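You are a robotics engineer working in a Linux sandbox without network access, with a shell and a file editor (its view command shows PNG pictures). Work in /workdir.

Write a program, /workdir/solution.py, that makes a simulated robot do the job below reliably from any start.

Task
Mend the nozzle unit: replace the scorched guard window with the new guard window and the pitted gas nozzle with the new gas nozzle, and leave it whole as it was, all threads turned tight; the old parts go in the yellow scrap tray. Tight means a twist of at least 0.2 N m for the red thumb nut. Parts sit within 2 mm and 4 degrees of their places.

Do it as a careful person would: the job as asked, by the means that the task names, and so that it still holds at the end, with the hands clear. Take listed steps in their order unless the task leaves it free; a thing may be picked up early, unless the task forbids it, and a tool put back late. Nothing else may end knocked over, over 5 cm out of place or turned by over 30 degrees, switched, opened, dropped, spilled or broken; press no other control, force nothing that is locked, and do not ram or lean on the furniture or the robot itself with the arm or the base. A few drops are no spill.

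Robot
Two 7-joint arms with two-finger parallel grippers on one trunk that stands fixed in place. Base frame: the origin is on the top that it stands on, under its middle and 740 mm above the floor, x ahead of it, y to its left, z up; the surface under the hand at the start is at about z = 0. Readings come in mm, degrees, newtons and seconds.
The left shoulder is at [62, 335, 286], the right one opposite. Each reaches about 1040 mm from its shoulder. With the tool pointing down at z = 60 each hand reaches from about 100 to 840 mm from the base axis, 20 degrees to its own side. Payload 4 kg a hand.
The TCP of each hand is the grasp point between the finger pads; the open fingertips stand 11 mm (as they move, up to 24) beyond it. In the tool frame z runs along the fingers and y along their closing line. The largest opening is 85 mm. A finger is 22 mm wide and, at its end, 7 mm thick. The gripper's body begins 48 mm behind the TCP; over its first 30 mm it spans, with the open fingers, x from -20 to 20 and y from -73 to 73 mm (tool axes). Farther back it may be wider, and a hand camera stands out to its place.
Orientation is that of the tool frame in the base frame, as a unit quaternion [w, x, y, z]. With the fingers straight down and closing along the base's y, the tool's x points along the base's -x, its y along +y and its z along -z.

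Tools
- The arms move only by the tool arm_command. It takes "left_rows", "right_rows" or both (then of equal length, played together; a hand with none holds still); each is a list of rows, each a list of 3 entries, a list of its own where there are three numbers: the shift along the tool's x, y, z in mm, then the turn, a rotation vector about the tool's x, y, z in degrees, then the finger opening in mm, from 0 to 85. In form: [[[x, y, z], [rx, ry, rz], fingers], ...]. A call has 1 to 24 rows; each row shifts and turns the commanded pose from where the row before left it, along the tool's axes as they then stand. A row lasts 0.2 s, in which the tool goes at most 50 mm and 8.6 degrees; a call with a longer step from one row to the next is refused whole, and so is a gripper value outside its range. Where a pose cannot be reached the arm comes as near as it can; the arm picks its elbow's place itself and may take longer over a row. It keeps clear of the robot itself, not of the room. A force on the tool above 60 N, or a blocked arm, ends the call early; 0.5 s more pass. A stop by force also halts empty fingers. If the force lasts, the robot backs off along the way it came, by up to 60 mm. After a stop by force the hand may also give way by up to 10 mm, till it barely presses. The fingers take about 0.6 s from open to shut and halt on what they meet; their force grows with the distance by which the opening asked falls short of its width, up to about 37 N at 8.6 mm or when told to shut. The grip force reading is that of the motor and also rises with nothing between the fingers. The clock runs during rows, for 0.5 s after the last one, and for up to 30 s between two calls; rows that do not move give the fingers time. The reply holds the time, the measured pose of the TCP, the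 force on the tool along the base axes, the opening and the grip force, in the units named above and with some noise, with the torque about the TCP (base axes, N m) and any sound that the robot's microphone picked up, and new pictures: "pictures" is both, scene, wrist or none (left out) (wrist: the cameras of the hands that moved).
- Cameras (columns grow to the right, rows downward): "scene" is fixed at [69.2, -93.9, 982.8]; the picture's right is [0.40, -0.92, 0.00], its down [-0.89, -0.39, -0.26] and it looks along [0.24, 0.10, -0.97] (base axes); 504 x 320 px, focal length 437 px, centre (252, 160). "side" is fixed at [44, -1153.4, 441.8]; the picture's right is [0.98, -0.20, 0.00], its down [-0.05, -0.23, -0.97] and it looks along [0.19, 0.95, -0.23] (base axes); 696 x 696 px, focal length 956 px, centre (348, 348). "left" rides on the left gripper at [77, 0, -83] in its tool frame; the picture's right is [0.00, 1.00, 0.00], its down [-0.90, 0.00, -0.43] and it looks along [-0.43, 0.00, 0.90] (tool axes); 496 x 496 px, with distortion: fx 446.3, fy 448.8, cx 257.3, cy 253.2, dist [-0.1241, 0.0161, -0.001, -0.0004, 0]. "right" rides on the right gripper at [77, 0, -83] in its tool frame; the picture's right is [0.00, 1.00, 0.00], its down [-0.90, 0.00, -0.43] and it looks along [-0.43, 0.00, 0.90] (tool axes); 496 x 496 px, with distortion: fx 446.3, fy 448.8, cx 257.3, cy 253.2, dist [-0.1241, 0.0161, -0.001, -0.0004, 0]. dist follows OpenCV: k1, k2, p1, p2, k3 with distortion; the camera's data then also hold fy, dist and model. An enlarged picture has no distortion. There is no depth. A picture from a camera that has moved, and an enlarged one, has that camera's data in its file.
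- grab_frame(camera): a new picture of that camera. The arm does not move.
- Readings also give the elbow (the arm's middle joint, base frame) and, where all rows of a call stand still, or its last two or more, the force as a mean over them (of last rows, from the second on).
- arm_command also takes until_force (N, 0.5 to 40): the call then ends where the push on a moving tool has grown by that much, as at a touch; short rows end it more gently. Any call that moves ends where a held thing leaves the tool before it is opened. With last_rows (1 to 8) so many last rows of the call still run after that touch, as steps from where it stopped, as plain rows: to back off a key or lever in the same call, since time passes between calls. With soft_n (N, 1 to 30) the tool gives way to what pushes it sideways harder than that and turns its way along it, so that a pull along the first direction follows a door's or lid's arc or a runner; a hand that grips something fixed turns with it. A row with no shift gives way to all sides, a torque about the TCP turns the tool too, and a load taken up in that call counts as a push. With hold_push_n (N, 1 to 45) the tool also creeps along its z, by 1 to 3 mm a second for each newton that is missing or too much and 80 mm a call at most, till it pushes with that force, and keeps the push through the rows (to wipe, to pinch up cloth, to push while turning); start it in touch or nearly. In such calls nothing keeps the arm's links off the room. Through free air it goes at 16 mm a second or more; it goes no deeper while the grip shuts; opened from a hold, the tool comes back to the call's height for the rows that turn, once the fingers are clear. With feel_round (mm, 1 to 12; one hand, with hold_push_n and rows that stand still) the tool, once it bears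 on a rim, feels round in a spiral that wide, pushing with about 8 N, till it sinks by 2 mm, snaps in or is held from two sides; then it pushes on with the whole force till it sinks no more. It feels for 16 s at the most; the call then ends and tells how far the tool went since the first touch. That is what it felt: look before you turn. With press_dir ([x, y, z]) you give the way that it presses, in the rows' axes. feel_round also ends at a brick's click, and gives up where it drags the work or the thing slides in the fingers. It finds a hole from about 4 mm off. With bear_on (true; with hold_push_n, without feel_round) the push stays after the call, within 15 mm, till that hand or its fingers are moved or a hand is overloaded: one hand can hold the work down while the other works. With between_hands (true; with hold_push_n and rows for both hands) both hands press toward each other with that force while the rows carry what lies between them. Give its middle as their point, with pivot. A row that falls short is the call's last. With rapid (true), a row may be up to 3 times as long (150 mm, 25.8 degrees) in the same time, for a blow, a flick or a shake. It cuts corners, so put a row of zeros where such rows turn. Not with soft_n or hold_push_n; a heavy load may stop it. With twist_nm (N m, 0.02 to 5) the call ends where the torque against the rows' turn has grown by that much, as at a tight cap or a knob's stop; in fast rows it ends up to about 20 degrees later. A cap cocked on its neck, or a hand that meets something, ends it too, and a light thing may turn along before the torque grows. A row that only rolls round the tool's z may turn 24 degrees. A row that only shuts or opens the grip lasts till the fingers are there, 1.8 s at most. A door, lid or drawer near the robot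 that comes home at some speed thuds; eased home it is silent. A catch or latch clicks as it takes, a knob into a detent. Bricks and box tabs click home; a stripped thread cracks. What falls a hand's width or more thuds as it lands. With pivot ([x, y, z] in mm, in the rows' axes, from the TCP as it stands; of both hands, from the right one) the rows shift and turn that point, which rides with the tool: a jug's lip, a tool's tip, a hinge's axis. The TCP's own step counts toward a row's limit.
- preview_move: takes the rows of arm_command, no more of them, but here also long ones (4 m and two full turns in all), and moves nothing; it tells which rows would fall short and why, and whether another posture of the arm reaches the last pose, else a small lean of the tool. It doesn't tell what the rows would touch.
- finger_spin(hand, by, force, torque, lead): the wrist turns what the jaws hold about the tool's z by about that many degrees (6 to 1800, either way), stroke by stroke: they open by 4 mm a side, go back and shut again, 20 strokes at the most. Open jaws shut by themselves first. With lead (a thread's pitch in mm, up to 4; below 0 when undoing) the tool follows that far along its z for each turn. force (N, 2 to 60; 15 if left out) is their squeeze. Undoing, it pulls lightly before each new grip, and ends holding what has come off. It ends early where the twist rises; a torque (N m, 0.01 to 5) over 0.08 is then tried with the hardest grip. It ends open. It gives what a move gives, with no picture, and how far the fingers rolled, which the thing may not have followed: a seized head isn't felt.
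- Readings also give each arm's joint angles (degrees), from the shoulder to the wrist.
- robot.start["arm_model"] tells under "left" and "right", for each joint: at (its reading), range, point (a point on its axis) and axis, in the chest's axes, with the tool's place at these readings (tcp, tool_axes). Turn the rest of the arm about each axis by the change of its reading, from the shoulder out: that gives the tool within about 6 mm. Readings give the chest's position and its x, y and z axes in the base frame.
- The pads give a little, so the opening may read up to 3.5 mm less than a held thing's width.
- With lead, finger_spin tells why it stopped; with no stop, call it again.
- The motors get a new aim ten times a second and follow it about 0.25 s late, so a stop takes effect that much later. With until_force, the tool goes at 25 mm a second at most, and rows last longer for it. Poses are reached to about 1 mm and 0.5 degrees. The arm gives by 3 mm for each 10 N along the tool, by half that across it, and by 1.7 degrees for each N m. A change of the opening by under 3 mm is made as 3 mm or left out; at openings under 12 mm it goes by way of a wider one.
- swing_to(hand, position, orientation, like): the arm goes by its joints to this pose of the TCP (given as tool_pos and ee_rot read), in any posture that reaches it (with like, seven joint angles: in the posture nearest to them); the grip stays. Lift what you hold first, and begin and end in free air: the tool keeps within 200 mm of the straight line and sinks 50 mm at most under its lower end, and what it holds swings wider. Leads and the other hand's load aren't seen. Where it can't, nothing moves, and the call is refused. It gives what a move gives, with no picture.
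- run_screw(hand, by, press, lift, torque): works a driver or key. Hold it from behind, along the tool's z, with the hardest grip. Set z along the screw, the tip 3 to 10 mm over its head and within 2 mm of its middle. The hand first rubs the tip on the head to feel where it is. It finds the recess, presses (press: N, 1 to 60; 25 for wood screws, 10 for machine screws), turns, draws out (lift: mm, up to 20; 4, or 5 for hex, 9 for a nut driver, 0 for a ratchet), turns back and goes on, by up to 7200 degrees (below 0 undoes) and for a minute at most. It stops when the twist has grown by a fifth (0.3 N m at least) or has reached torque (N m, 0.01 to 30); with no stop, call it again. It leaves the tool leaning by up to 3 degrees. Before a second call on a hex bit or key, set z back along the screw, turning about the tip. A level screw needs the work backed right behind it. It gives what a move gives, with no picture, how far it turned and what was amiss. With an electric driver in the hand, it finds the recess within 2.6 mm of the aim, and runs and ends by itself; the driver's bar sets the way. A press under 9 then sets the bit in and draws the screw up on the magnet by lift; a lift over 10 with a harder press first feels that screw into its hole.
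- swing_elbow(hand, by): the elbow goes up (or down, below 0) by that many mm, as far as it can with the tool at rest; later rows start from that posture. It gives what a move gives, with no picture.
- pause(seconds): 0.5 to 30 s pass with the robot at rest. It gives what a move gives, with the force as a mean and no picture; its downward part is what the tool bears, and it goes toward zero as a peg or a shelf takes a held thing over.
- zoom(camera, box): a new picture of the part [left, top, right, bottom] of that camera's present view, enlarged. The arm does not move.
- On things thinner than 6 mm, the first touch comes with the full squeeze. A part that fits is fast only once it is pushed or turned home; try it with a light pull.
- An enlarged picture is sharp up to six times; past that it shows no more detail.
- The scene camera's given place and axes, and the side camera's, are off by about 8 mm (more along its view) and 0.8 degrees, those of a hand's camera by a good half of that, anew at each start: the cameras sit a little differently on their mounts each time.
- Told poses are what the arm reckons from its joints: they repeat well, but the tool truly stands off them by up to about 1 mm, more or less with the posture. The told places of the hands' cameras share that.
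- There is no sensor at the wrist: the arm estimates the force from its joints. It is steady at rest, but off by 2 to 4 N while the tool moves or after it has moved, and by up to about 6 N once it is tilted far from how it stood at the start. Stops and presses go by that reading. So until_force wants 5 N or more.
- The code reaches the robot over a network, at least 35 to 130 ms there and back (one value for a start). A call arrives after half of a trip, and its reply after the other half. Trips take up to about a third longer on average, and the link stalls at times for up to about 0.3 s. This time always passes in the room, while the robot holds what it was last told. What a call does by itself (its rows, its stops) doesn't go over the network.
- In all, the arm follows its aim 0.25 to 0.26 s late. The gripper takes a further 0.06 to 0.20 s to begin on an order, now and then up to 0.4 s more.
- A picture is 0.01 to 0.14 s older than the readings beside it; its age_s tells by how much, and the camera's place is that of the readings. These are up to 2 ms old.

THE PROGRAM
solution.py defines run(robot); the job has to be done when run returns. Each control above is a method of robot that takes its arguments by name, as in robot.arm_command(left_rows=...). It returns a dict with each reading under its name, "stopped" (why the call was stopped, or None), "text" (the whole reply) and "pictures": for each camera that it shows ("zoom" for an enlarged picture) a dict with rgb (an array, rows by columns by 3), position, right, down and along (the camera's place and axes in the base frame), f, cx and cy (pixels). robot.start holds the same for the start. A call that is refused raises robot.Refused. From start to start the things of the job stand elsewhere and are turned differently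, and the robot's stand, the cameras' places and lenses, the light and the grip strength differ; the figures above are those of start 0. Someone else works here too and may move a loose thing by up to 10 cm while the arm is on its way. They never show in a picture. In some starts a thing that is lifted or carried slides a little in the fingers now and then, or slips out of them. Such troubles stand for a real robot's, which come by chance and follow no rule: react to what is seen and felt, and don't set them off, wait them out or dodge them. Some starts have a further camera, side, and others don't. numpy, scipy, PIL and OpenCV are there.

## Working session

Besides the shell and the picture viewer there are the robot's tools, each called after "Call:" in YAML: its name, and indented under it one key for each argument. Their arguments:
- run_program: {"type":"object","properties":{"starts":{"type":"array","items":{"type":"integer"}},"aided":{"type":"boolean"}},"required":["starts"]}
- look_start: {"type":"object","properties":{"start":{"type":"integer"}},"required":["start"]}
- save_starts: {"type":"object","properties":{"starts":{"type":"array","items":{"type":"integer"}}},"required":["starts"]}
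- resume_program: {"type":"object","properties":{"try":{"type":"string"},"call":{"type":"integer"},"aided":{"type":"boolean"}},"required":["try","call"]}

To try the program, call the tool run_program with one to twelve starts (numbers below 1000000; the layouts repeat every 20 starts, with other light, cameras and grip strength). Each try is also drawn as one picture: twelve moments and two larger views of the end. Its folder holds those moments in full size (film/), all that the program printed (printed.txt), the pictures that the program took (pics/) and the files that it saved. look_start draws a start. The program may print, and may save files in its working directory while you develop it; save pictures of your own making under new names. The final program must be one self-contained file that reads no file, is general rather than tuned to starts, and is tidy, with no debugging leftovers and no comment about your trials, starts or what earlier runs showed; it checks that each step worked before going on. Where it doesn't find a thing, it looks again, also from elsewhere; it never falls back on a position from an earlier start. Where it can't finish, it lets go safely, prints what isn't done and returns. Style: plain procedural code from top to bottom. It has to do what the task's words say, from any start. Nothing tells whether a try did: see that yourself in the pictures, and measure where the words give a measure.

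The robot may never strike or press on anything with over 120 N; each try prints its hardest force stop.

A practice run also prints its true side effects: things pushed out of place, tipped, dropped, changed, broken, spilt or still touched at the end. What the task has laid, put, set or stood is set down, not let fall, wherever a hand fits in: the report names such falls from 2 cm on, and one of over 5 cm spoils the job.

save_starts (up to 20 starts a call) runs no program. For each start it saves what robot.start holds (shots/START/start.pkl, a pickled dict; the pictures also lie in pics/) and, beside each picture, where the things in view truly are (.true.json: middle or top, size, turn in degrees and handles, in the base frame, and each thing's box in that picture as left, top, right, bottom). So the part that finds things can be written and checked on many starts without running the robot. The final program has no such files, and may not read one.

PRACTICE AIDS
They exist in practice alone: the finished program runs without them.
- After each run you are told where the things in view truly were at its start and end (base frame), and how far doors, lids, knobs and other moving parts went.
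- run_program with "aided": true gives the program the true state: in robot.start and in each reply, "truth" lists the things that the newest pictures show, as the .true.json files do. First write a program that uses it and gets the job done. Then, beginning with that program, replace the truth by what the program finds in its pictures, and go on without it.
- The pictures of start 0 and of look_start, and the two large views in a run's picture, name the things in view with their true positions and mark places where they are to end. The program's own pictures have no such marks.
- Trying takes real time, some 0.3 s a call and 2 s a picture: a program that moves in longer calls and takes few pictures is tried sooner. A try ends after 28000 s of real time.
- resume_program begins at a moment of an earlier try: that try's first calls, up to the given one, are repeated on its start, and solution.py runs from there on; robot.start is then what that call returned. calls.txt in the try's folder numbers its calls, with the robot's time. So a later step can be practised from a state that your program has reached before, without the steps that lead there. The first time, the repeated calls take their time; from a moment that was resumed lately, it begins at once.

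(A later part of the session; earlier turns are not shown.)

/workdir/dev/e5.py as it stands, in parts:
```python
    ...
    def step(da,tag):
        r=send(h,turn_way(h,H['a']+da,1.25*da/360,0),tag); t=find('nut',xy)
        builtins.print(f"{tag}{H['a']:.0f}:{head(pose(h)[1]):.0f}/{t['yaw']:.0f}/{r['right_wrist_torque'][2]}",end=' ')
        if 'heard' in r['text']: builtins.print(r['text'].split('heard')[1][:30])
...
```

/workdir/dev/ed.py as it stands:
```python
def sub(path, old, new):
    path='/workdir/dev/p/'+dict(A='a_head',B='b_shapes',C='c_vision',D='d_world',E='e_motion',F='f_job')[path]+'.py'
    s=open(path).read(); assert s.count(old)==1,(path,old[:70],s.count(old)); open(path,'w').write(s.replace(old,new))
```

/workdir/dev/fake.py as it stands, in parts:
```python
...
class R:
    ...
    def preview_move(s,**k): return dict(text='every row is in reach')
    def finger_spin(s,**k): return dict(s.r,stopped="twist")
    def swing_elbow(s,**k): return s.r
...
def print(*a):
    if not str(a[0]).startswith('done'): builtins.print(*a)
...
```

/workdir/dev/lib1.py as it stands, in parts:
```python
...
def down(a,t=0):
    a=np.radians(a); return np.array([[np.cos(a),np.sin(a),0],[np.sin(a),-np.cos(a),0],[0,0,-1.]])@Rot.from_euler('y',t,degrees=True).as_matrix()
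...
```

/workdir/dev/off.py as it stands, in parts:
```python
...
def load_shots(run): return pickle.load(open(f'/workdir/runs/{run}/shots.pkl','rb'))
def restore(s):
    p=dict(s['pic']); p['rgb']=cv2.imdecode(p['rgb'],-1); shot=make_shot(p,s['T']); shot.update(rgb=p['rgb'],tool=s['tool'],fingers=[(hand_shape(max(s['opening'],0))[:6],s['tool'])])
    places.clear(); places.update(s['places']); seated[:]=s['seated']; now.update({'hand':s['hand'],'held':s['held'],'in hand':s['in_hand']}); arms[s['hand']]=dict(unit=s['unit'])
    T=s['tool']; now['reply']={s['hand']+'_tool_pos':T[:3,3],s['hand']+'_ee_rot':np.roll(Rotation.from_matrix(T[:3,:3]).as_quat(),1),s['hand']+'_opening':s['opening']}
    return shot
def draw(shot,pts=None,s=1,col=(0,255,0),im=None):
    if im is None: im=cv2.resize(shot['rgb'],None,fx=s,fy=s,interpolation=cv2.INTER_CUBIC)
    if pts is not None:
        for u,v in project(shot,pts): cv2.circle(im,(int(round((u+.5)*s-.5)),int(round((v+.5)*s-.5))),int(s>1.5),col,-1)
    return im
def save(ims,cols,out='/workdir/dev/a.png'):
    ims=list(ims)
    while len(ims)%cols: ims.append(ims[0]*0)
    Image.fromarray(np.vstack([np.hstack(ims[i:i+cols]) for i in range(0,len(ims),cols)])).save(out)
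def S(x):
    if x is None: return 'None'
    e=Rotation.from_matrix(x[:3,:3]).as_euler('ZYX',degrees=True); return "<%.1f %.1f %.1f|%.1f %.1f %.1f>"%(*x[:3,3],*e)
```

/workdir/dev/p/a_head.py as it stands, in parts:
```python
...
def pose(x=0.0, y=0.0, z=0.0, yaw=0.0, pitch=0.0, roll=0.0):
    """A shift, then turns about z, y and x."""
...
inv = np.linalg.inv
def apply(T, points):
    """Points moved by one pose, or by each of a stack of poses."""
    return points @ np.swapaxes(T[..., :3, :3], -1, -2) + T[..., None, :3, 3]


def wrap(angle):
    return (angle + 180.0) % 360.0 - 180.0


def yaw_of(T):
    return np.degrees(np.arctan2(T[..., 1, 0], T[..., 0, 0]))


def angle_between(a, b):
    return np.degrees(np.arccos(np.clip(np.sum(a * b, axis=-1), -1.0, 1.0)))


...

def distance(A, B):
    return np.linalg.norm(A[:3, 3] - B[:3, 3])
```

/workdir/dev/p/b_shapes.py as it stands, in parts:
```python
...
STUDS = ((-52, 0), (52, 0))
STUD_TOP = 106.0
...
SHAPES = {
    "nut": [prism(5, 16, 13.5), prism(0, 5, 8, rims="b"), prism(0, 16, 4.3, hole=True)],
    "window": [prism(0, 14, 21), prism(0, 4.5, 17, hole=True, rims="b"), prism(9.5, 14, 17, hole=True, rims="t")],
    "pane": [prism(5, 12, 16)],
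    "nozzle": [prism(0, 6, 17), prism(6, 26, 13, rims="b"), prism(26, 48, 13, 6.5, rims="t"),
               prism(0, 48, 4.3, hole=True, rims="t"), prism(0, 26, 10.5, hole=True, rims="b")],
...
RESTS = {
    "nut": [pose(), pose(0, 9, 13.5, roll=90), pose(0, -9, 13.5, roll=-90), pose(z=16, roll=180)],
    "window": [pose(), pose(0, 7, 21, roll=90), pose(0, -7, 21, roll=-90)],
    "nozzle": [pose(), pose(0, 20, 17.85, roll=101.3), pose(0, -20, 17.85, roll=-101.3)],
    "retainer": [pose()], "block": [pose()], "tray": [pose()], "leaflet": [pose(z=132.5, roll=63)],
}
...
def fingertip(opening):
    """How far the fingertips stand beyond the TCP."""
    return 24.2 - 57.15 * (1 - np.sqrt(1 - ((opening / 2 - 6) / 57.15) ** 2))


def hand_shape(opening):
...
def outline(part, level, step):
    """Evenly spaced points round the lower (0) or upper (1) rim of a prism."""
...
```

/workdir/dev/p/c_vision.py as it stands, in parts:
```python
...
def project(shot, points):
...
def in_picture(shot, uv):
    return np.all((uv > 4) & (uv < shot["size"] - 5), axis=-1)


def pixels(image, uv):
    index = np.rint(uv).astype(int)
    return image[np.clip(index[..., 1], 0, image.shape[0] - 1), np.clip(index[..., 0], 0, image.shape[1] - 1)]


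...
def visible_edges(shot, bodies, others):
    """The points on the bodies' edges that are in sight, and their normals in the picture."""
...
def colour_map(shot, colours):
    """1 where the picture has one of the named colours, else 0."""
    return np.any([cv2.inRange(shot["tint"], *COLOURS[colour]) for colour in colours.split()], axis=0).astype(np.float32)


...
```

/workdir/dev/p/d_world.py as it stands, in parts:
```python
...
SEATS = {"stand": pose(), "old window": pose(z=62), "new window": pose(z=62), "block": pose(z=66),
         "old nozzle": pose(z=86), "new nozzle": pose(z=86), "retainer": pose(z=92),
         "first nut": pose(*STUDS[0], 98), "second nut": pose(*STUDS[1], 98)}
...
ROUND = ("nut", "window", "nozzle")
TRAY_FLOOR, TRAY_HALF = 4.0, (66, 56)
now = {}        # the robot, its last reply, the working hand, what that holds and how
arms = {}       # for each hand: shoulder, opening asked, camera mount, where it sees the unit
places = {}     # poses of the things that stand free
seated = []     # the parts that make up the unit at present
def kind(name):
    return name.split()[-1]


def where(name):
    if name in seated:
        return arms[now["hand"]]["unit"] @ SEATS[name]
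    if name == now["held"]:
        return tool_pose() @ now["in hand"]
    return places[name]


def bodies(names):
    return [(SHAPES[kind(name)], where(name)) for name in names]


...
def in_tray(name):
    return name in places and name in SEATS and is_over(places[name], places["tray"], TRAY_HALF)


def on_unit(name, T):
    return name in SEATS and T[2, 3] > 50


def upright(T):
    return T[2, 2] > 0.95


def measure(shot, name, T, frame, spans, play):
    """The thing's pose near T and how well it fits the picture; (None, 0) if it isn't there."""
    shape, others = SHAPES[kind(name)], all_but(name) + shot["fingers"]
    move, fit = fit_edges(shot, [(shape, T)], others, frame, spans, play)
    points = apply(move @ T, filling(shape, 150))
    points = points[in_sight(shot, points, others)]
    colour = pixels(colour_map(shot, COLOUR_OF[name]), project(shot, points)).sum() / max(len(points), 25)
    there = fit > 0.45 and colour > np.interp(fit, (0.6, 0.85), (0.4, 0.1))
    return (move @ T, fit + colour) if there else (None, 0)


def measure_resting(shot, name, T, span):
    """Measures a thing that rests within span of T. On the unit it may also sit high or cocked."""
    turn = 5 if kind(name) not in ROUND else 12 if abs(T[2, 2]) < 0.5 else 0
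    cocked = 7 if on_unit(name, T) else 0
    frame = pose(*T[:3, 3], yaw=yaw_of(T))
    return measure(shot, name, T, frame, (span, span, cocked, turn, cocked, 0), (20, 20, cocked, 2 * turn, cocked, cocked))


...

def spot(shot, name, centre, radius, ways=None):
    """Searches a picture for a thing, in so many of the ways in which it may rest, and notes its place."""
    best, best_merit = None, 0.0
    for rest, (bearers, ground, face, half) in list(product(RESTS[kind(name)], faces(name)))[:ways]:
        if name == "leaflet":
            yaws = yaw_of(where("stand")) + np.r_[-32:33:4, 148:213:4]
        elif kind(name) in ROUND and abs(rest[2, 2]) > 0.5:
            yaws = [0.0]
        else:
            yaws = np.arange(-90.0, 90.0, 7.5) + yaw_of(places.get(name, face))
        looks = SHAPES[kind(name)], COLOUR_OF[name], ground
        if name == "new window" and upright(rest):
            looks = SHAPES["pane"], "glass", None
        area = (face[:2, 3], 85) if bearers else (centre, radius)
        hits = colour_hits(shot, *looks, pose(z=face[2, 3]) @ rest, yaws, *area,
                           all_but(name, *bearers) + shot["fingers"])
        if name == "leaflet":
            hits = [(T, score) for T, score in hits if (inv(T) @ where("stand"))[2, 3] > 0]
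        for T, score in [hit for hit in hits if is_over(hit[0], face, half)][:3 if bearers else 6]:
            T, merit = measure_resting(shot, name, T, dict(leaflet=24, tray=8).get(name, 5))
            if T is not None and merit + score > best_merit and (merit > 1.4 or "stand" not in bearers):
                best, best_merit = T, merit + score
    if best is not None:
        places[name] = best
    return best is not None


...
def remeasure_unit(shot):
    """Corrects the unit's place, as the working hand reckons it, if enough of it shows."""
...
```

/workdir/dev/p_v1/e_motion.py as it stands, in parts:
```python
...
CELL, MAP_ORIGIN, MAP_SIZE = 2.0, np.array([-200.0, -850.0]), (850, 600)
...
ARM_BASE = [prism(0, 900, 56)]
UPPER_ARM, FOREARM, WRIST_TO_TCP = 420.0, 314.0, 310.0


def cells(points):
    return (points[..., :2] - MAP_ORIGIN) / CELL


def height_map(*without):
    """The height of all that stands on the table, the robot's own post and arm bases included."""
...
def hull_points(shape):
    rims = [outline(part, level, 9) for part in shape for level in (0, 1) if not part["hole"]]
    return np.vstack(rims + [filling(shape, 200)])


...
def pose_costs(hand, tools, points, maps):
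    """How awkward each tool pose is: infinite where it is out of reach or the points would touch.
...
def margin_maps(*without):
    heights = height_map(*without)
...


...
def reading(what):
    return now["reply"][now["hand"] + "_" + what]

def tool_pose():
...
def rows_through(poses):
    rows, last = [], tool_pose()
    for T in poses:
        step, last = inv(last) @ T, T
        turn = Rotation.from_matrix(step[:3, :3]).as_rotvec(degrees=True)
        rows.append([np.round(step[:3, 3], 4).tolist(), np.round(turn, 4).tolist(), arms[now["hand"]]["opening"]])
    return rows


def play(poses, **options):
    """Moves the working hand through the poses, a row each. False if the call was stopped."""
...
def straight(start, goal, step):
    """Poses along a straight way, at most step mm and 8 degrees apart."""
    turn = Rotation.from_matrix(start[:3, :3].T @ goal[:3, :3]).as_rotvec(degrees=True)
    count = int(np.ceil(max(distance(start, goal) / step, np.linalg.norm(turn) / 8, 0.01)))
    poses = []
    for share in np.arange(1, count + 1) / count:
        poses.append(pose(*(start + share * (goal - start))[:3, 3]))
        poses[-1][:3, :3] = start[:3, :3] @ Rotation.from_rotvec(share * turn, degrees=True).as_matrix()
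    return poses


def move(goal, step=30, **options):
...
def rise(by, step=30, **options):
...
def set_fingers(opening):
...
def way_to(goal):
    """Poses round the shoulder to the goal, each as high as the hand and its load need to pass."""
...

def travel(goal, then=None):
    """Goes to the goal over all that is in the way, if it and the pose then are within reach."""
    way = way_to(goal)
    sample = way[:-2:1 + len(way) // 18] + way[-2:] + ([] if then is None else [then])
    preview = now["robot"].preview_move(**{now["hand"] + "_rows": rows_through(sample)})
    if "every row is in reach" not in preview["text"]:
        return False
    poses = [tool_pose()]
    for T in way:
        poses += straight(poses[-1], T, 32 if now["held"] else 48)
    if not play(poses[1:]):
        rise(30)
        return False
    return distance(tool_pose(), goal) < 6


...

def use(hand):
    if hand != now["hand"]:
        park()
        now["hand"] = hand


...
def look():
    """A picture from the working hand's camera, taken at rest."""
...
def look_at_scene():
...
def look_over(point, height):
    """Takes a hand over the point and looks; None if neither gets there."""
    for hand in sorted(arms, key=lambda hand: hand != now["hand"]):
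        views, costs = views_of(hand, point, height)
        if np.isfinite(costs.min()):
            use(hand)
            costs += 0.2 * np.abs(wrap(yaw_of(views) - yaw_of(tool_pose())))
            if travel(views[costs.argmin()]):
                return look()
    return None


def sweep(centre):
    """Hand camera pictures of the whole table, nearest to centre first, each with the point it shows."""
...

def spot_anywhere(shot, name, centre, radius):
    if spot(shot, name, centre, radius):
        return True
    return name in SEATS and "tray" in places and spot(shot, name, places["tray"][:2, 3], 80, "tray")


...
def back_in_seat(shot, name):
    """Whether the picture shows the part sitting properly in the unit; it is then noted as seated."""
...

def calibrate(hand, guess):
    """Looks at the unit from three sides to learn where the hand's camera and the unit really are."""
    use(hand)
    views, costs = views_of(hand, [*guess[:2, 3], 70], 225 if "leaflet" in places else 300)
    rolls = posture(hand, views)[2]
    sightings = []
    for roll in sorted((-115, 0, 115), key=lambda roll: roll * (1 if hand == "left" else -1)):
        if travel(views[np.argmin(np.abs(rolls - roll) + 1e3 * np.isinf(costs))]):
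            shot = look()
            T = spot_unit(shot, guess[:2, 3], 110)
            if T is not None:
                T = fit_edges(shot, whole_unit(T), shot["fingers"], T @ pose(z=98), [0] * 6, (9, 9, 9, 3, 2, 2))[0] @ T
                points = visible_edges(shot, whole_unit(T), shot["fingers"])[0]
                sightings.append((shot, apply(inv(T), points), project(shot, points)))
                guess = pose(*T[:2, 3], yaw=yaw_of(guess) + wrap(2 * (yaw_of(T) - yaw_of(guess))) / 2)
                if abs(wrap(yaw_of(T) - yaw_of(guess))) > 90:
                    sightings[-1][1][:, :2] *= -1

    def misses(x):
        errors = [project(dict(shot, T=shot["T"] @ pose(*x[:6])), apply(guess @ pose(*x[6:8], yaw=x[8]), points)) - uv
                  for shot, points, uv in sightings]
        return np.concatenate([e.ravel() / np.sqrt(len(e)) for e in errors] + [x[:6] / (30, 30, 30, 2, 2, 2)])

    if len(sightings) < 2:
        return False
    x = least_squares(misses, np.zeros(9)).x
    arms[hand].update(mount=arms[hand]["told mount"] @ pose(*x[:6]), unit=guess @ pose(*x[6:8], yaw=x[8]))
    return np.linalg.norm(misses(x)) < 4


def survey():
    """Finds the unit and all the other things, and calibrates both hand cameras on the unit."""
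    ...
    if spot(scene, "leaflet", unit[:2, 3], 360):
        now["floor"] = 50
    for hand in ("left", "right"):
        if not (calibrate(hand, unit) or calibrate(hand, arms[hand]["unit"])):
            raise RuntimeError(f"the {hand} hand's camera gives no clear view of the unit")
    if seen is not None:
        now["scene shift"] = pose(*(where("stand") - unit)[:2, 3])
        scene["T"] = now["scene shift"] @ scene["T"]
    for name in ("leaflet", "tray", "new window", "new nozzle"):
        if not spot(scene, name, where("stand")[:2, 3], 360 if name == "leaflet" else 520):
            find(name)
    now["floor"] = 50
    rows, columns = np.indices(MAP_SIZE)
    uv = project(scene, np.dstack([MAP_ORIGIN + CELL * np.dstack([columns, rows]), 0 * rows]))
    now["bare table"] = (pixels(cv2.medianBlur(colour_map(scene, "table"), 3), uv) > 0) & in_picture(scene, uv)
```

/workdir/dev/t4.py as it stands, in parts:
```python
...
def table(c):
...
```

```bash
cd /workdir; python3 - <<'E'
exec(open('/workdir/dev/ed.py').read())
s=open('dev/p/e_motion.py').read()
a=s.index('def travel(goal'); b=s.index('def use(hand)')
s=s[:a]+'''def in_reach(poses):
    preview = now["robot"].preview_move(**{now["hand"] + "_rows": rows_through(poses)})
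    return "every row is in reach" in preview["text"]


def raise_elbow():
    now["reply"] = now["robot"].swing_elbow(hand=now["hand"], by=300)


def travel(goal, then=None):
    """Goes to the goal over all that is in the way, if it and the pose then are within reach."""
    way = way_to(goal)
    sample = way[:-2:1 + len(way) // 18] + way[-2:] + ([] if then is None else [then])
    if not in_reach(sample):
        raise_elbow()
        if not in_reach(sample):
            return False
    poses = [tool_pose()]
    for T in way:
        poses += straight(poses[-1], T, 32 if now["held"] else 48)
    if not play(poses[1:]):
        rise(30)
        return False
    return distance(tool_pose(), goal) < 6


def park():
    """Takes the working hand up and out to its own side, with the elbow up and the joints unwound."""
    x, y, _ = arms[now["hand"]]["shoulder"]
    goal = pose(x, y, yaw=72 * np.sign(y)) @ pose(420, 0, 380, -70 * np.sign(y), 0, 180)
    if distance(tool_pose(), goal) > 20 and not travel(goal):
        rise(max(380 - tool_pose()[2, 3], 10))
    if np.abs(np.subtract(reading("joint angles"), PARKED_JOINTS)).max() > 20:
        turn = np.roll(Rotation.from_matrix(goal[:3, :3]).as_quat(), 1)
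        try:
            now["reply"] = now["robot"].swing_to(hand=now["hand"], position=goal[:3, 3].tolist(),
                                                 orientation=turn.tolist(), like=PARKED_JOINTS)
        except now["robot"].Refused:
            raise_elbow()


'''+s[b:]
s=s.replace('''UPPER_ARM, FOREARM, WRIST_TO_TCP = 420.0, 314.0, 310.0
''','''UPPER_ARM, FOREARM, WRIST_TO_TCP = 420.0, 314.0, 310.0
PARKED_JOINTS = [-72, 13, 0, 75, 0, 92, 70]
''')
s=s.replace('''    for hand in sorted(arms, key=lambda hand: hand != now["hand"]):
        views, costs''','''    for hand in sorted(arms, key=lambda hand: hand != now["hand"])[:1 if now["held"] else 2]:
        views, costs''')
a=s.index('def spot_anywhere'); b=s.index('def calibrate')
s=s[:a]+'''def seen_near(name, point):
    """Looks from close above whether the thing is near the point, and notes its place."""
    shot = look_over([*point, 0], 240)
    return shot is not None and (back_in_seat(shot, name) or spot(shot, name, point, 260))


def find(name):
    """Looks for a thing where it last was, then with the scene camera, then all over the table."""
    last = places.get(name, where("stand"))[:2, 3]
    if name in places and seen_near(name, last):
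        return
    if spot(look_at_scene(), name, last, 520) and seen_near(name, places[name][:2, 3]):
        return
    if not any(spot(shot, name, point, 300) for shot, point in sweep(last)):
        raise RuntimeError(f"the {name} is nowhere to be seen")


'''+s[b:]
a=s.index('    for name in ("leaflet", "tray", "new window"')
s=s[:a]+'''    middle = where("stand")[:2, 3]
    if not spot(scene, "leaflet", middle, 360):
        any(spot(shot, "leaflet", point, 360) for shot, point in sweep(middle))
    now["floor"] = 50
    for name in ("tray", "new window", "new nozzle"):
        if not spot(scene, name, middle, 520, ways=1):
            find(name)
    rows, columns = np.indices(MAP_SIZE)
    uv = project(scene, np.dstack([MAP_ORIGIN + CELL * np.dstack([columns, rows]), 0 * rows]))
    now["bare table"] = pixels(cv2.medianBlur(colour_map(scene, "table"), 3), uv) * in_picture(scene, uv)


'''
open('dev/p/e_motion.py','w').write(s)
sub('D','def spot(shot, name, centre, radius, ways=None):\n    """Searches a picture for a thing, in so many of the ways in which it may rest, and notes its place."""\n    best, best_merit = None, 0.0',
 'def spot(shot, name, centre, radius, ways=None, beat=0.0):\n    """Searches a picture for a thing and notes its place, if one fits better than beat.\n\n    ways is how many of the ways in which it may rest are tried, the likeliest first."""\n    best, best_merit = None, 0.0')
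sub('D','''            if T is not None and merit + score > best_merit and (merit > 1.4 or "stand" not in bearers):''','''            if merit > max(beat, 1.4 * ("stand" in bearers)) and merit + score > best_merit:''')
sub('D','''            yaws = [0.0]
''','''            yaws = [yaw_of(places.get(name, face))]
''')
sub('A','''def distance(A, B):
    return np.linalg.norm(A[:3, 3] - B[:3, 3])
''','''def distance(A, B):
    return np.linalg.norm(A[:3, 3] - B[:3, 3])


def turn_between(A, B):
    """The rotation vector that turns A into B, in A's axes."""
    return Rotation.from_matrix(A[:3, :3].T @ B[:3, :3]).as_rotvec(degrees=True)
''')
sub('E','''        step, last = inv(last) @ T, T
        turn = Rotation.from_matrix(step[:3, :3]).as_rotvec(degrees=True)
        rows.append([np.round(step[:3, 3], 4).tolist(), np.round(turn, 4).tolist(), arms[now["hand"]]["opening"]])
''','''        shift, turn = np.round([(inv(last) @ T)[:3, 3], turn_between(last, T)], 4).tolist()
        rows.append([shift, turn, arms[now["hand"]]["opening"]])
        last = T
''')
sub('E','''    turn = Rotation.from_matrix(start[:3, :3].T @ goal[:3, :3]).as_rotvec(degrees=True)
''','''    turn = turn_between(start, goal)
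''')
E
cat > dev/p/f_job.py <<'E'
# ---------------------------------------------------------------- planning grips

# For each kind of part: width between the pads, opening to pass over it, fingertips' height over its foot.
GRIPS = {"nut": (27, 38, 3.3), "window": (42, 56, 5.5), "nozzle": (26, 44, 8.0),
         "block": (54, 68, 6.0), "retainer": (54, 68, 1.2)}
HEIGHTS = {"nut": 16, "window": 14, "nozzle": 48, "block": 26, "retainer": 6}
# The height of a part's foot at which it is free of the unit.
FREE_AT = {"nut": STUD_TOP, "window": 66, "nozzle": 92, "block": STUD_TOP, "retainer": 134}
DOWN = (0, 0, -1)


def grasp(name, lean):
    """The tool's pose in a part's frame, for a grip that leans about the closing line."""
    width, _, tips = GRIPS[kind(name)]
    sine, cosine = np.sin(np.radians(lean)), np.cos(np.radians(lean))
    aside, past = (9 * sine, 0) if abs(lean) <= 30 else (0, 5)
    return (pose(z=tips + abs(11 * sine) - aside * sine + past * cosine, pitch=lean, roll=180)
            @ pose(x=aside, z=past - fingertip(width)))


def held_as(name, grip):
    """The part's pose in the tool's frame; a round part's x axis is taken along the closing line."""
    return inv(grip) @ pose(yaw=np.degrees(np.arctan2(grip[1, 1], grip[0, 1])) * (kind(name) in ROUND))


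def hand_points(name):
    width, opening, _ = GRIPS[kind(name)]
    return np.vstack([hull_points(hand_shape(opening)), hull_points(hand_shape(width)[:2])])


def spins(name, step):
    return np.array([pose(yaw=yaw) for yaw in range(0, 360, step if kind(name) in ROUND else 180)])


def stroke_poses(hand, nut, grip):
    """The tool round a nut, at every 20 degrees of a stroke, from its anticlockwise end."""
    x, y = nut[:2, 3] - arms[hand]["shoulder"][:2]
    middle = np.degrees(np.arctan2(y, x)) - yaw_of(grip)
    return np.array([pose(*nut[:3, 3], yaw=middle + turn) for turn in range(140, -141, -20)]) @ grip


def aside_goals(name):
    """Poses on bare table with room round the part, and their costs."""
    bare = (now["bare table"] > 0) & (height_map(name) == 0)
    room = CELL * cv2.distanceTransform(bare.astype(np.uint8), cv2.DIST_L2, 5)
    x, y = where("stand")[:2, 3]
    spots = [(x + dx, y + dy) for dx in range(-300, 301, 25) for dy in range(-300, 301, 25)]
    goals = np.array([pose(*at, yaw=yaw) for at in spots if pixels(room, cells(np.array(at))) > 35
                      for yaw in ([0] if kind(name) in ROUND else range(0, 180, 30))]).reshape(-1, 4, 4)
    gaps = pixels(room, cells(apply(goals, outline(SHAPES[kind(name)][0], 0, 15)))).min(axis=1)
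    costs = 2.5 * np.maximum(55 - gaps, 0) + 0.3 * np.linalg.norm(goals[:, :2, 3] - (x, y), axis=1)
    costs += 0.4 * np.maximum(160 - goals[:, 0, 3], 0)
    best = [k for k in np.argsort(costs) if gaps[k] > 15][:120:1 if kind(name) not in ROUND else 3]
    return goals[best], costs[best]


def goals_for(name, destination):
    """The poses in which the part may end, and their costs. One that has fallen over may be laid down."""
    if destination == "unit":
        turns = spins(name, 10) if kind(name) in ROUND else pose()[None]
        return where("stand") @ SEATS[name] @ turns, np.zeros(len(turns))
    if destination == "tray":
        spots = [(x, y) for x in (-32, -16, 0, 16, 32) for y in (-18, 0, 18)]
        goals = places["tray"] @ np.array([pose(x, y, TRAY_FLOOR) for x, y in spots])
        costs = np.array([32.0 - abs(x) + abs(y) / 2 for x, y in spots])
    else:
        goals, costs = aside_goals(name)
    rests = RESTS[kind(name)][:1 if upright(where(name)) else 3]
    turns = np.array([turn @ rest for turn in spins(name, 20) for rest in rests])
    lying = 400 * (turns[:, 2, 2] < 0.5) * (destination == "aside")
    return (goals[:, None] @ turns).reshape(-1, 4, 4), (costs[:, None] + lying).ravel()


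def placing_costs(hand, name, in_hand, goals, destination, maps):
    """The cost of bringing a part, held as in_hand, to each of the goals."""
    points = hand_points(name)
    if destination != "unit":
        points = np.vstack([points, apply(in_hand, hull_points(SHAPES[kind(name)]))])
        return pose_costs(hand, pose(z=1) @ goals @ inv(in_hand), points, maps)
    if angle_between(in_hand[:3, 2], DOWN) > (4 if kind(name) == "nut" else 38):
        return np.full(len(goals), np.inf)
    if kind(name) == "nut":
        tools = stroke_poses(hand, goals[0], inv(in_hand))
        return np.full(len(goals), pose_costs(hand, tools, points, margin_maps(name, *seated)).mean())
    return pose_costs(hand, goals @ inv(in_hand), points, maps)


def plan_grips(name, destination):
    """Ways to grip the part from which it can be taken to the destination: (hand, grasp), best first."""
    T, maps, (goals, goal_costs) = where(name), margin_maps(name), goals_for(name, destination)
    top_end = pose(z=HEIGHTS[kind(name)], roll=180) if T[2, 2] < -0.5 else pose()
    plans = []
    for lean in (0, 15, -15, 30, -30) if upright(T) else (50, -50, 90, -90):
        for hand in arms:
            grasps = spins(name, 10) @ top_end @ grasp(name, lean)
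            tools = T @ grasps
            costs = pose_costs(hand, tools, hand_points(name), maps) + 3 * angle_between(tools[:, :3, 2], DOWN)
            costs += 0.05 * np.abs(wrap(yaw_of(tools) - yaw_of(tool_pose()))) if hand == now["hand"] else 45
            costs[np.abs(tools[:, 2, 1]) > 0.16] = np.inf
            onward = None
            for k in np.argsort(costs)[:18:3] if kind(name) in ROUND else (0, 1):
                if np.isfinite(costs[k]) and (onward is None or kind(name) not in ROUND):
                    placing = placing_costs(hand, name, held_as(name, grasps[k]), goals, destination, maps)
                    onward = np.min(goal_costs + placing, initial=np.inf)
                if np.isfinite(costs[k]) and np.isfinite(onward):
                    plans.append((costs[k] + onward, hand, grasps[k]))
        if plans and min(plan[0] for plan in plans) < 45 + goal_costs.min():
            break
    return [plan[1:] for plan in sorted(plans, key=lambda plan: plan[0])]


# ---------------------------------------------------------------- picking up

def still_there(shot, name, span):
    """Measures a thing anew; False if it is more than span from where it was taken to be."""
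    before = where(name)
    if name in seated:
        remeasure_unit(shot)
        return True
    T, merit = measure_resting(shot, name, before, span if name == "tray" else min(span, 4))
    if T is not None:
        places[name] = T
    if merit < 1.5 and not spot(shot, name, before[:2, 3], 160, beat=merit + 0.05) and T is None:
        rise(50)
        find(name)
        return False
    return distance(before, places[name]) < span and np.linalg.norm(turn_between(before, places[name])) < 2.5 * span


def approach(name, hand, grip):
    """Brings the open fingers round the part, looking on the way. False if that did not work."""
    use(hand)
    set_fingers(GRIPS[kind(name)][1])
    top = apply(where(name), hull_points(SHAPES[kind(name)]))[:, 2].max()
    over = top + 8 - apply(where(name) @ grip, hand_points(name))[:, 2].min()
    if not travel(pose(z=max(over + 35, 65)) @ where(name) @ grip, then=where(name) @ grip):
        return False
    if not still_there(look(), name, 6):
        return False
    if move(pose(z=over) @ where(name) @ grip, 15) and still_there(look(), name, 3):
        unhindered = move(where(name) @ grip, 5, until_force=9)
        if (unhindered or distance(tool_pose(), where(name) @ grip) < 1.5) and still_there(look(), name, 2.5):
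            return True
    rise(over)
    return False


def take(name, grip):
    """Notes the part between the shut fingers as held; they have centred it and squared it up."""
    x, _, z = (inv(tool_pose()) @ where(name) - inv(grip))[:3, 3]
    places.pop(name, None)
    if name in seated:
        seated.remove(name)
    now.update({"held": name, "in hand": pose(x, 0, z) @ held_as(name, grip)})


def let_go(T):
    """Opens the fingers and notes the part as left at T."""
    name, now["held"] = now["held"], None
    places[name] = T
    set_fingers(GRIPS[kind(name)][1])


def draw_back(name):
    """Takes the open hand up from the part and looks where that has come to rest."""
    rise(HEIGHTS[kind(name)] + 50)
    shot = look()
    if back_in_seat(shot, name):
        remeasure_unit(shot)
    elif on_unit(name, places[name]):
        find(name)
    else:
        still_there(shot, name, 4)


def gripping(name):
    return reading("opening") > GRIPS[kind(name)][0] - 6


def holding():
    """Whether the part is still between the fingers; if it has slipped out, it is searched for."""
    name = now["held"]
    if gripping(name):
        return True
    print(f"the {name} slipped out of the fingers")
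    let_go(pose(*where(name)[:2, 3], yaw=yaw_of(where(name))))
    find(name)
    return False


def foot_height():
    return where(now["held"])[2, 3]


def measure_held(shot):
    """Updates how the part sits between the fingers, where it may have slid down and swung."""
    name, tool = now["held"], shot["tool"]
    width, _, tips = GRIPS[kind(name)]
    pads, T = tool @ pose(z=fingertip(width) - 4), tool @ now["in hand"]
    best, best_merit = measure(shot, name, T, pads, (4, 0, 6, 0, 0, 0), (2, 0.4, 3, 0.2, 1, 0.2))
    for slide in range(0, min(int(HEIGHTS[kind(name)] - tips), 22), 7):
        slid, merit = measure(shot, name, pose(z=-slide) @ T, pads, (4, 0, 4, 0, 8, 0), (3, 0.4, 4, 0.2, 6, 0.2))
        if merit > best_merit + 0.04:
            best, best_merit = slid, merit
    if best is not None:
        now["in hand"] = inv(tool) @ best
    return best is not None


def pick(name, destination, attempt):
    """Grips and lifts the part. False if it is not safely in the hand afterwards."""
    plans = plan_grips(name, destination) or plan_grips(name, "aside")
    if not plans:
        raise RuntimeError(f"neither hand has room to grip the {name}")
    hand, grip = plans[attempt // 2 % len(plans)]
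    if not approach(name, hand, grip):
        return False
    set_fingers(0)
    if abs(reading("opening") - GRIPS[kind(name)][0] + 1) > 3.5:
        set_fingers(GRIPS[kind(name)][1])
        rise(HEIGHTS[kind(name)] + 10)
        return False
    origin = where(name)
    take(name, grip)
    gripped = now["in hand"]
    rise(15, 10)
    if not holding():
        return False
    if measure_held(look()) and distance(now["in hand"], gripped) > 5:
        print(f"the {name} slid in the fingers and is gripped anew")
        rise(origin[2, 3] - 4 - foot_height(), 3, until_force=6)
        let_go(origin)
        draw_back(name)
        return False
    if on_unit(name, origin) and foot_height() < FREE_AT[kind(name)] + 6:
        rise(FREE_AT[kind(name)] + 8 - foot_height(), 10)
    return holding()


# ---------------------------------------------------------------- putting down

def hover(name, destination):
    """Carries the held part to above the best goal. Returns that goal, or None."""
    goals, costs = goals_for(name, destination)
    tools = goals @ inv(now["in hand"])
    costs = costs + placing_costs(now["hand"], name, now["in hand"], goals, destination, margin_maps())
    costs += 0.05 * np.abs(wrap(yaw_of(tools) - yaw_of(tool_pose())))
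    if destination == "unit" and kind(name) == "nut":
        tools, costs = stroke_poses(now["hand"], goals[0], inv(now["in hand"]))[:1], costs[:1]
    height = dict(unit=FREE_AT[kind(name)] + 12, tray=100, aside=50)[destination]
    for k in np.argsort(costs)[:12:4]:
        goal = tools[k] @ now["in hand"]
        if np.isfinite(costs[k]) and gripping(name) and travel(pose(z=height - goal[2, 3]) @ tools[k], tools[k]):
            return goal
    return None


def lower_onto(goal):
    """Lowers the held part until it bears on something. True if that is at the goal."""
    tool = goal @ inv(now["in hand"])
    if move(pose(z=10) @ tool, 5, until_force=9):
        move(pose(z=-12) @ tool, 3, until_force=6)
    if foot_height() > goal[2, 3] + 2.5 and gripping(now["held"]):
        measure_held(look())
    return foot_height() < goal[2, 3] + 2.5


def tray_stays(shot):
    """Whether the tray is where it was; if not, it and what is in it are located anew."""
    contents = [name for name in places if in_tray(name)]
    if still_there(shot, "tray", 12):
        return True
    for name in contents:
        spot(shot, name, places["tray"][:2, 3], 160)
    return False


def set_down(name, destination):
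    """Sets the held part down in the tray or aside on the table. True if it was let go there."""
    goal = hover(name, destination)
    if not holding() or goal is None:
        return False
    shot = look()
    measure_held(shot)
    if destination == "tray" and not tray_stays(shot):
        return False
    landed = lower_onto(goal)
    if not holding():
        return False
    if not landed:
        cv2.circle(now["bare table"], cells(goal[:3, 3]).astype(int).tolist(), 20, 0, cv2.FILLED)
        rise(40)
        return False
    let_go(goal)
    draw_back(name)
    return True


def line_up(name):
    """Carries the held part over its seat and lines it up there by sight. Returns the goal, or None."""
    goal = hover(name, "unit")
    if not holding() or goal is None:
        return None
    goal = inv(where("stand")) @ goal
    shot = look()
    if not measure_held(shot):
        return None
    remeasure_unit(shot)
    goal = where("stand") @ goal
    move(pose(z=FREE_AT[kind(name)] + 4 - goal[2, 3]) @ goal @ inv(now["in hand"]), 4, until_force=9)
    return goal


def insert(name):
    """Seats the held part in the unit, feeling for the way where it catches. True if it was let go there."""
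    goal = line_up(name)
    if goal is None:
        return False
    for _ in range(3):
        rise(goal[2, 3] - 4 - foot_height(), 4, until_force=10)
        if foot_height() < goal[2, 3] + 1.5 or not gripping(name):
            break
        play([tool_pose()] * 2, hold_push_n=10, feel_round=3)
    if not holding():
        return False
    if foot_height() > goal[2, 3] + 2:
        rise(FREE_AT[kind(name)] + 10 - foot_height(), 8)
        return False
    let_go(goal)
    draw_back(name)
    return True


# ---------------------------------------------------------------- the thumb nuts

PITCH, STROKE = 1.25, 280.0
LEAD = PITCH * STROKE / 360


def on_stud(name):
    T = inv(where("stand")) @ where(name)
    return kind(name) == "nut" and upright(T) and T[2, 3] > 90 and np.linalg.norm(T[:2, 3] - STUDS, axis=1).min() < 4


def roll(by, advance, **options):
    """Rolls the tool clockwise about its own axis and advances it along that."""
    shares = np.linspace(0, 1, int(np.ceil(abs(by) / 23.5)) + 1)[1:]
    return play([tool_pose() @ pose(z=share * advance, yaw=share * by) for share in shares], **options)


def on_thread():
    """Whether the gripped nut holds against a light pull."""
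    height = tool_pose()[2, 3]
    rise(3.5)
    fast = tool_pose()[2, 3] - height < 1.4
    rise(-3.5)
    return fast


def roll_back(by, height):
    """Opens the fingers and rolls them round the nut, to the given height."""
    set_fingers(36)
    roll(by, tool_pose()[2, 3] - height)
    if abs(tool_pose()[2, 3] - height) > 1.5:
        rise(height - tool_pose()[2, 3])


def unscrew(name):
    """Turns the nut off its stud and lifts it. False if it is not in the hand afterwards."""
    grip, maps = grasp(name, 0), margin_maps(name, *seated)
    costs = {hand: pose_costs(hand, stroke_poses(hand, where(name), grip), hand_points(name), maps).mean()
             + 30 * (hand != now["hand"]) for hand in arms}
    for hand in sorted(costs, key=costs.get):
        start = inv(where(name)) @ stroke_poses(hand, where(name), grip)[-1]
        if np.isfinite(costs[hand]) and approach(name, hand, start):
            break
    else:
        return False
    height, last_height = (where(name) @ grip)[2, 3], STUD_TOP - 0.5 + grip[2, 3]
    for strokes in range(1, 17):
        set_fingers(0)
        roll(-STROKE, -LEAD)
        if strokes >= 4 and not (gripping(name) and on_thread()):
            break
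        roll_back(STROKE, min(height + strokes * LEAD, last_height))
    else:
        raise RuntimeError(f"the {name} does not come off")
    take(name, grip)
    now["in hand"] = held_as(name, grip)
    rise(14, 7)
    return holding()


def screw_on(name):
    """Starts the held nut on its stud and turns it down tight. True if it was let go there."""
    goal = line_up(name)
    if goal is None:
        return False
    rise(-10, 2, until_force=6)
    roll(STROKE, 0, hold_push_n=5)
    if not holding():
        return False
    if not on_thread():
        rise(14, 7)
        return False
    height, left = (goal @ grasp(name, 0))[2, 3], foot_height() - goal[2, 3]
    let_go(goal)
    for _ in range(7):
        roll_back(-STROKE, height + max(left, 0))
        set_fingers(0)
        roll(STROKE, np.clip(left, 0, LEAD))
        left -= LEAD
    roll_back(-STROKE / 2, height + 1)
    tight = tighten(height + 1)
    draw_back(name)
    return tight


def tighten(height):
    """Spins the nut on until the wrist feels well over the twist that the task asks for."""
    for _ in range(5):
        now["reply"] = now["robot"].finger_spin(hand=now["hand"], by=300, force=30, torque=0.3, lead=PITCH)
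        if "twist" in (now["reply"]["stopped"] or ""):
            return True
        rise(height - tool_pose()[2, 3])
    return False


# ---------------------------------------------------------------- the job

STEPS = [("first nut", "aside"), ("second nut", "aside"), ("retainer", "aside"), ("old nozzle", "tray"),
         ("block", "aside"), ("old window", "tray"), ("new window", "unit"), ("block", "unit"),
         ("new nozzle", "unit"), ("retainer", "unit"), ("first nut", "unit"), ("second nut", "unit")]


def arrived(name, destination):
    if destination == "aside":
        return name in places and upright(places[name]) and not on_unit(name, places[name])
    return name in seated if destination == "unit" else in_tray(name)


def put(name, destination):
    if destination != "unit":
        return set_down(name, destination)
    return screw_on(name) if kind(name) == "nut" else insert(name)


def bring(name, destination):
    """Takes the part to the unit, the tray or aside, until it has been set there and is seen to stay.

    A part that can't be put there as it is held is set aside and gripped anew."""
    misses = 0
    for attempt in range(22):
        if name != now["held"]:
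            misses = 0
            if not (unscrew(name) if on_stud(name) else pick(name, destination, attempt)):
                continue
        if put(name, destination if misses < 2 else "aside") and arrived(name, destination):
            return
        misses += 1
    raise RuntimeError(f"the {name} could not be put where it belongs")


def run(robot):
    now.update({"robot": robot, "reply": robot.start, "hand": "right", "held": None,
                "floor": 275, "scene shift": pose()})
    for hand in ("left", "right"):
        base = np.add(robot.start["arm_model"][hand]["point"][0], robot.start["chest position"])
        arms[hand] = dict(shoulder=np.r_[base[:2], robot.start["chest position"][2]], opening=85)
    to_do = list(STEPS)
    try:
        survey()
        while to_do:
            bring(*to_do[0])
            print("done: %s to %s" % to_do.pop(0))
        find("tray")
        for name in ("old nozzle", "old window"):
            find(name)
            if not in_tray(name):
                to_do = [(name, "tray")]
                bring(*to_do[0])
    except (RuntimeError, robot.Refused) as trouble:
        print(f"stopped: {trouble}")
        print("not done: " + (", ".join("%s to %s" % step for step in to_do) or "the last look into the tray"))
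        if now["held"]:
            hover(now["held"], "aside")
            rise(-foot_height() - 15, 4, until_force=7)
            let_go(where(now["held"]))
        rise(70)
    park()
E
cat > dev/t13.py <<'E'
# measure_held on recorded shots, starting from the nominal grip
exec(open('/workdir/dev/off.py').read())
N={"new window": "new guard window", "old window": "scorched guard window", "new nozzle": "new gas nozzle", "old nozzle": "pitted gas nozzle","block": "cross jet block", "retainer": "nozzle retainer", "first nut": "red thumb nut", "second nut": "red thumb nut"}
E={}
for run in sys.argv[1:]:
    first={}; last=None; k=0
    for s in load_shots(run):
        n=s['held']
        if n!=last: ih=s['in_hand']; k=0
        last=n; k+=1
        if not n or k>4: continue
        shot=restore(s); now['in hand']=ih; ok=measure_held(shot)
        T=s['tool']@now['in hand']; mid=apply(T,np.array([[0,0,HEIGHTS[kind(n)]/2]]))[0]
        t=min([t for t in s['truth'].get(N[n],[]) if 'centre' in t],key=lambda t:np.linalg.norm(mid-t['centre'])); e=(np.array(t['centre'])-mid)@s['tool'][:3,:3]
        tilt=angle_between(T[:3,2],(0,0,1)); E.setdefault(n,[]).append([*e,tilt-t.get('tilt',0)])
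        if not ok or np.linalg.norm(e)>2 or abs(tilt-t.get('tilt',0))>2 or distance(ih,now['in hand'])>3: print(run,s['n'],n,ok,'err',e,'tilt %.1f'%tilt,t.get('tilt'),'moved %.1f'%distance(ih,now['in hand']))
for n,e in E.items(): print(n,len(e),np.mean(e,axis=0),np.std(e,axis=0))
E
python3 dev/t13.py 009_start0 009_start1 009_start2 009_start3 010_start4 010_start8 010_start10 010_start11 010_start12 010_start13 010_start14
```

```text
009_start2 213 old window True err [ 0.65 -0.17 -2.  ] tilt 1.4 0 moved 1.8
009_start2 326 first nut True err [-1.44 -0.22  1.6 ] tilt 0.4 2 moved 1.2
010_start4 167 old nozzle True err [ 0.82 -0.   -3.6 ] tilt 6.4 6 moved 14.9
010_start4 172 old nozzle True err [ 0.59 -0.15 -3.62] tilt 5.9 6 moved 14.8
010_start4 177 old nozzle True err [ 0.58  0.22 -3.95] tilt 5.0 5 moved 15.1
010_start4 182 old nozzle True err [ 0.07 -0.43 -3.33] tilt 5.8 5 moved 14.6
010_start8 168 old nozzle True err [-0.35 -0.33  0.19] tilt 0.2 0 moved 14.3
010_start8 173 old nozzle True err [0.01 0.02 0.75] tilt 0.2 0 moved 14.4
010_start8 178 old nozzle True err [-0.45  0.35 -0.01] tilt 0.1 0 moved 14.4
010_start8 183 old nozzle True err [0.1  0.57 0.26] tilt 0.7 0 moved 14.4
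010_start11 227 new window True err [ 2.69 -0.3  -7.47] tilt 6.2 0 moved 7.5
010_start12 173 old nozzle True err [-1.93 -0.38  2.88] tilt 1.6 1 moved 11.9
010_start12 178 old nozzle True err [-0.93  0.18  0.86] tilt 0.3 0 moved 14.1
010_start12 183 old nozzle True err [-0.42  0.42  1.02] tilt 0.2 1 moved 13.9
010_start12 189 old nozzle True err [-0.22 -0.9   0.74] tilt 0.2 0 moved 14.2
first nut 21 [-0.56  0.    0.56 -0.45] [0.48 0.31 0.53 0.7 ]
second nut 21 [-0.45  0.19  0.6  -0.54] [0.42 0.36 0.43 0.63]
retainer 21 [-0.   -0.16  0.02  0.13] [0.42 0.49 0.45 0.49]
old nozzle 23 [-0.05 -0.01 -0.33  0.1 ] [0.75 0.38 1.65 0.49]
block 20 [-0.27 -0.05  0.08  0.07] [0.34 0.5  0.37 0.44]
old window 15 [ 0.48 -0.05 -0.85  0.21] [0.3  0.3  0.46 0.54]
new window 10 [ 0.28  0.04 -1.03  0.73] [0.86 0.56 2.2  1.99]
new nozzle 11 [-0.02 -0.11  0.34  0.26] [0.48 0.37 0.44 0.08]
```

```bash
cd /workdir; cat > dev/t14.py <<'E'
exec(open('/workdir/dev/off.py').read())
_m=measure; _fe=fit_edges; F=[0]
def fit_edges(*a):
    r=_fe(*a); F[0]=r[1]; return r
ims=[]
def measure(shot,name,*a):
    r=_m(shot,name,*a); print('   ',S(inv(shot['tool'])@r[0]) if r[0] is not None else None,'%.2f raw %.2f'%(r[1],F[0])); return r
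for run,n in (('010_start11',227),('010_start4',167),('010_start12',173)):
    for s in load_shots(run):
        if s['n']==n:
            print(run,n); shot=restore(s); T0=where(s['held']); measure_held(shot)
            pts=visible_edges(shot,bodies([s['held']]),shot['fingers'])[0]
            im=draw(shot,pts,s=2); draw(shot,visible_edges(shot,[(SHAPES[kind(s['held'])],T0)],shot['fingers'])[0],s=2,im=im,col=(255,0,255))
            ims.append(im[380:900,250:770])
save(ims,3)
E
python3 dev/t14.py
```

```text
010_start11 227
    <0.6 -0.1 28.4|-60.0 0.1 179.8> 1.42 raw 0.76
    <1.5 -0.0 27.4|-60.0 1.0 178.3> 1.48 raw 0.83
    <-1.4 0.0 35.3|-60.2 3.3 174.4> 1.54 raw 0.79
010_start4 167
    None 0.00 raw 0.41
    None 0.00 raw 0.42
    <4.4 0.1 43.5|30.9 12.9 -172.4> 1.42 raw 0.50
    <-0.4 0.1 50.1|30.3 7.3 -175.7> 1.66 raw 0.68
    <-1.7 0.1 53.0|30.3 7.5 -175.6> 1.66 raw 0.68
010_start12 173
    None 0.00 raw 0.42
    <0.4 0.1 38.8|40.2 -5.4 175.5> 1.38 raw 0.51
    <0.2 0.1 45.9|40.0 -1.2 178.9> 1.88 raw 0.91
    <-0.5 0.1 48.1|40.0 -0.1 179.9> 1.92 raw 0.93
    <-1.6 0.0 51.1|40.0 1.0 -179.1> 1.82 raw 0.83
```

View /workdir/dev/a.png

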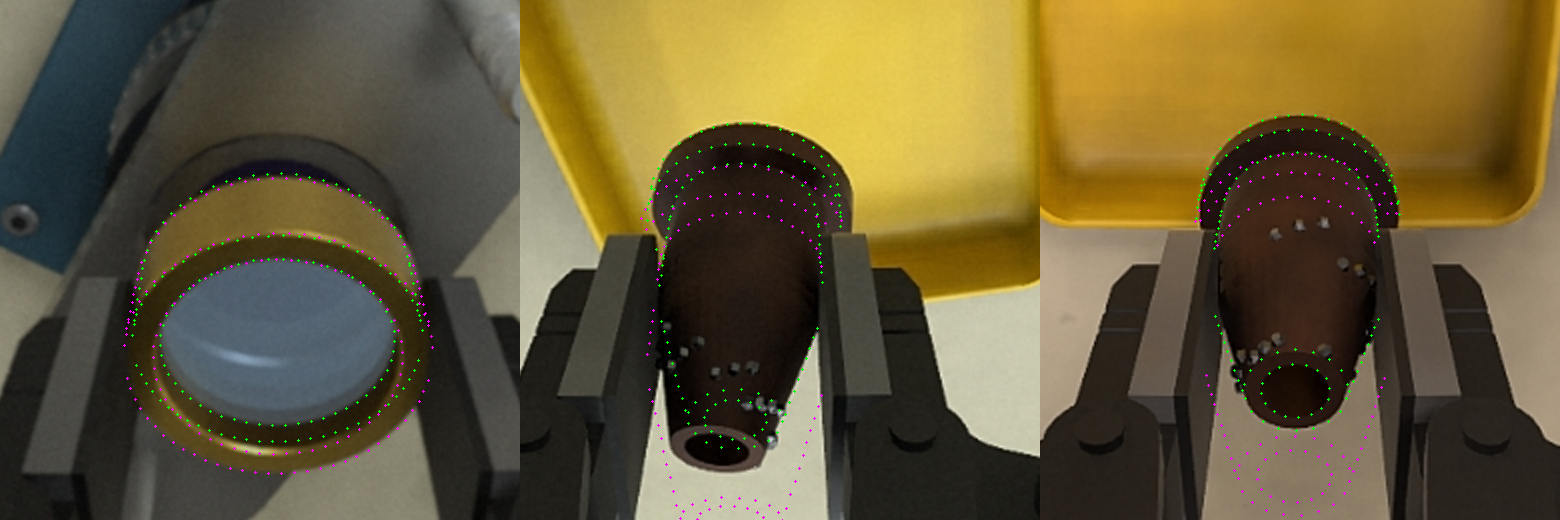

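```bash
cd /workdir; python3 - <<'E'
exec(open('/workdir/dev/ed.py').read())
sub('D','return (move @ T, fit + colour) if there','return (move @ T, fit + min(colour, 0.6)) if there')
sub('D','1.4 * ("stand" in bearers)','1.3 * ("stand" in bearers)')
sub('F','if merit < 1.5 and','if merit < 1.25 and')
sub('F','''    best, best_merit = measure(shot, name, T, pads, (4, 0, 6, 0, 0, 0), (2, 0.4, 3, 0.2, 1, 0.2))
    for slide in range(0, min(int(HEIGHTS[kind(name)] - tips), 22), 7):
        slid, merit = measure(shot, name, pose(z=-slide) @ T, pads, (4, 0, 4, 0, 8, 0), (3, 0.4, 4, 0.2, 6, 0.2))
        if merit > best_merit + 0.04:
            best, best_merit = slid, merit
''','''    best, merit = measure(shot, name, T, pads, (4, 0, 6, 0, 0, 0), (2, 0.4, 3, 0.2, 1, 0.2))
    to_beat = merit + 0.08
    for slide in range(0, min(int(HEIGHTS[kind(name)] - tips), 22), 7):
        slid, merit = measure(shot, name, pose(z=-slide) @ T, pads, (4, 0, 4, 0, 8, 0), (3, 0.4, 4, 0.2, 6, 2))
        if merit > to_beat:
            best, to_beat = slid, merit
''')
E
python3 dev/t13.py 009_start0 009_start1 009_start2 009_start3 010_start4 010_start8 010_start10 010_start11 010_start12 010_start13 010_start14 | cut -c1-110
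cat > dev/t15.py <<'E'
exec(open('/workdir/dev/off.py').read())
M={}
for run in sys.argv[1:]:
    for s in load_shots(run):
        if s['held'] or s['unit'] is None: continue
        shot=restore(s)
        for n in list(places):
            if n in SEATS and np.linalg.norm((places[n]-s['tool'])[:2,3])<25:
                T,m=measure_resting(shot,n,places[n],4); M.setdefault(n,[]).append(m)
                if m<1.25: print(run,s['n'],n,'%.2f'%m,'h %.0f'%s['tool'][2,3],end=' | ')
print()
for n,m in M.items(): print(n,len(m),np.percentile(m,[5,25,50]))
E
python3 dev/t15.py 009_start0 009_start1 009_start2 009_start3 010_start8 010_start10 010_start11 010_start12 010_start13 010_start14
```

```text
009_start2 213 old window True err [ 0.67 -0.17 -2.03] tilt 1.4 0 moved 1.9
010_start4 167 old nozzle True err [ 0.73  0.   -3.49] tilt 6.1 6 moved 14.8
010_start4 172 old nozzle True err [ 0.64 -0.12 -3.72] tilt 5.4 6 moved 14.8
010_start4 177 old nozzle True err [ 1.79  0.2  -6.73] tilt 5.1 5 moved 18.0
010_start4 182 old nozzle True err [ 0.11 -0.42 -3.49] tilt 5.3 5 moved 14.7
010_start8 168 old nozzle True err [ 0.98 -0.32 -2.22] tilt 1.1 0 moved 16.7
010_start8 173 old nozzle True err [0.02 0.01 0.74] tilt 0.1 0 moved 14.4
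010_start8 178 old nozzle True err [-0.41  0.34 -0.08] tilt 0.1 0 moved 14.5
010_start8 183 old nozzle True err [0.14 0.54 0.19] tilt 0.7 0 moved 14.5
010_start12 173 old nozzle True err [-0.65 -0.37  0.75] tilt 0.6 1 moved 14.1
010_start12 178 old nozzle True err [-0.97  0.21  0.91] tilt 0.2 0 moved 14.1
010_start12 183 old nozzle True err [-0.4   0.43  0.96] tilt 0.3 1 moved 14.0
010_start12 189 old nozzle True err [-0.36 -0.87  0.95] tilt 0.4 0 moved 14.0
first nut 21 [-0.54  0.    0.54 -0.54] [0.46 0.31 0.52 0.79]
second nut 21 [-0.44  0.19  0.59 -0.54] [0.42 0.36 0.43 0.63]
retainer 21 [-0.03 -0.16  0.06  0.09] [0.43 0.49 0.43 0.44]
old nozzle 23 [ 0.04 -0.   -0.57 -0.01] [0.68 0.37 1.95 0.49]
block 20 [-0.29 -0.05  0.09  0.04] [0.35 0.49 0.38 0.4 ]
old window 15 [ 0.42 -0.06 -0.77  0.18] [0.28 0.29 0.5  0.58]
new window 10 [ 0.05  0.06 -0.36 -0.01] [0.38 0.55 0.54 0.67]
new nozzle 11 [-0.02 -0.11  0.34  0.26] [0.48 0.37 0.44 0.08]
009_start1 283 new nozzle 1.06 h 115 | 009_start1 303 retainer 0.00 h 35 | 010_start8 262 new window 0.00 h 96 | 010_start8 272 new window 0.00 h 45 | 
first nut 50 [1.34 1.43 1.48]
second nut 49 [1.38 1.46 1.49]
retainer 55 [1.41 1.5  1.54]
old nozzle 10 [1.46 1.5  1.54]
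block 50 [1.36 1.45 1.5 ]
old window 14 [1.45 1.5  1.53]
new window 43 [1.39 1.5  1.53]
new nozzle 47 [1.44 1.49 1.53]
```

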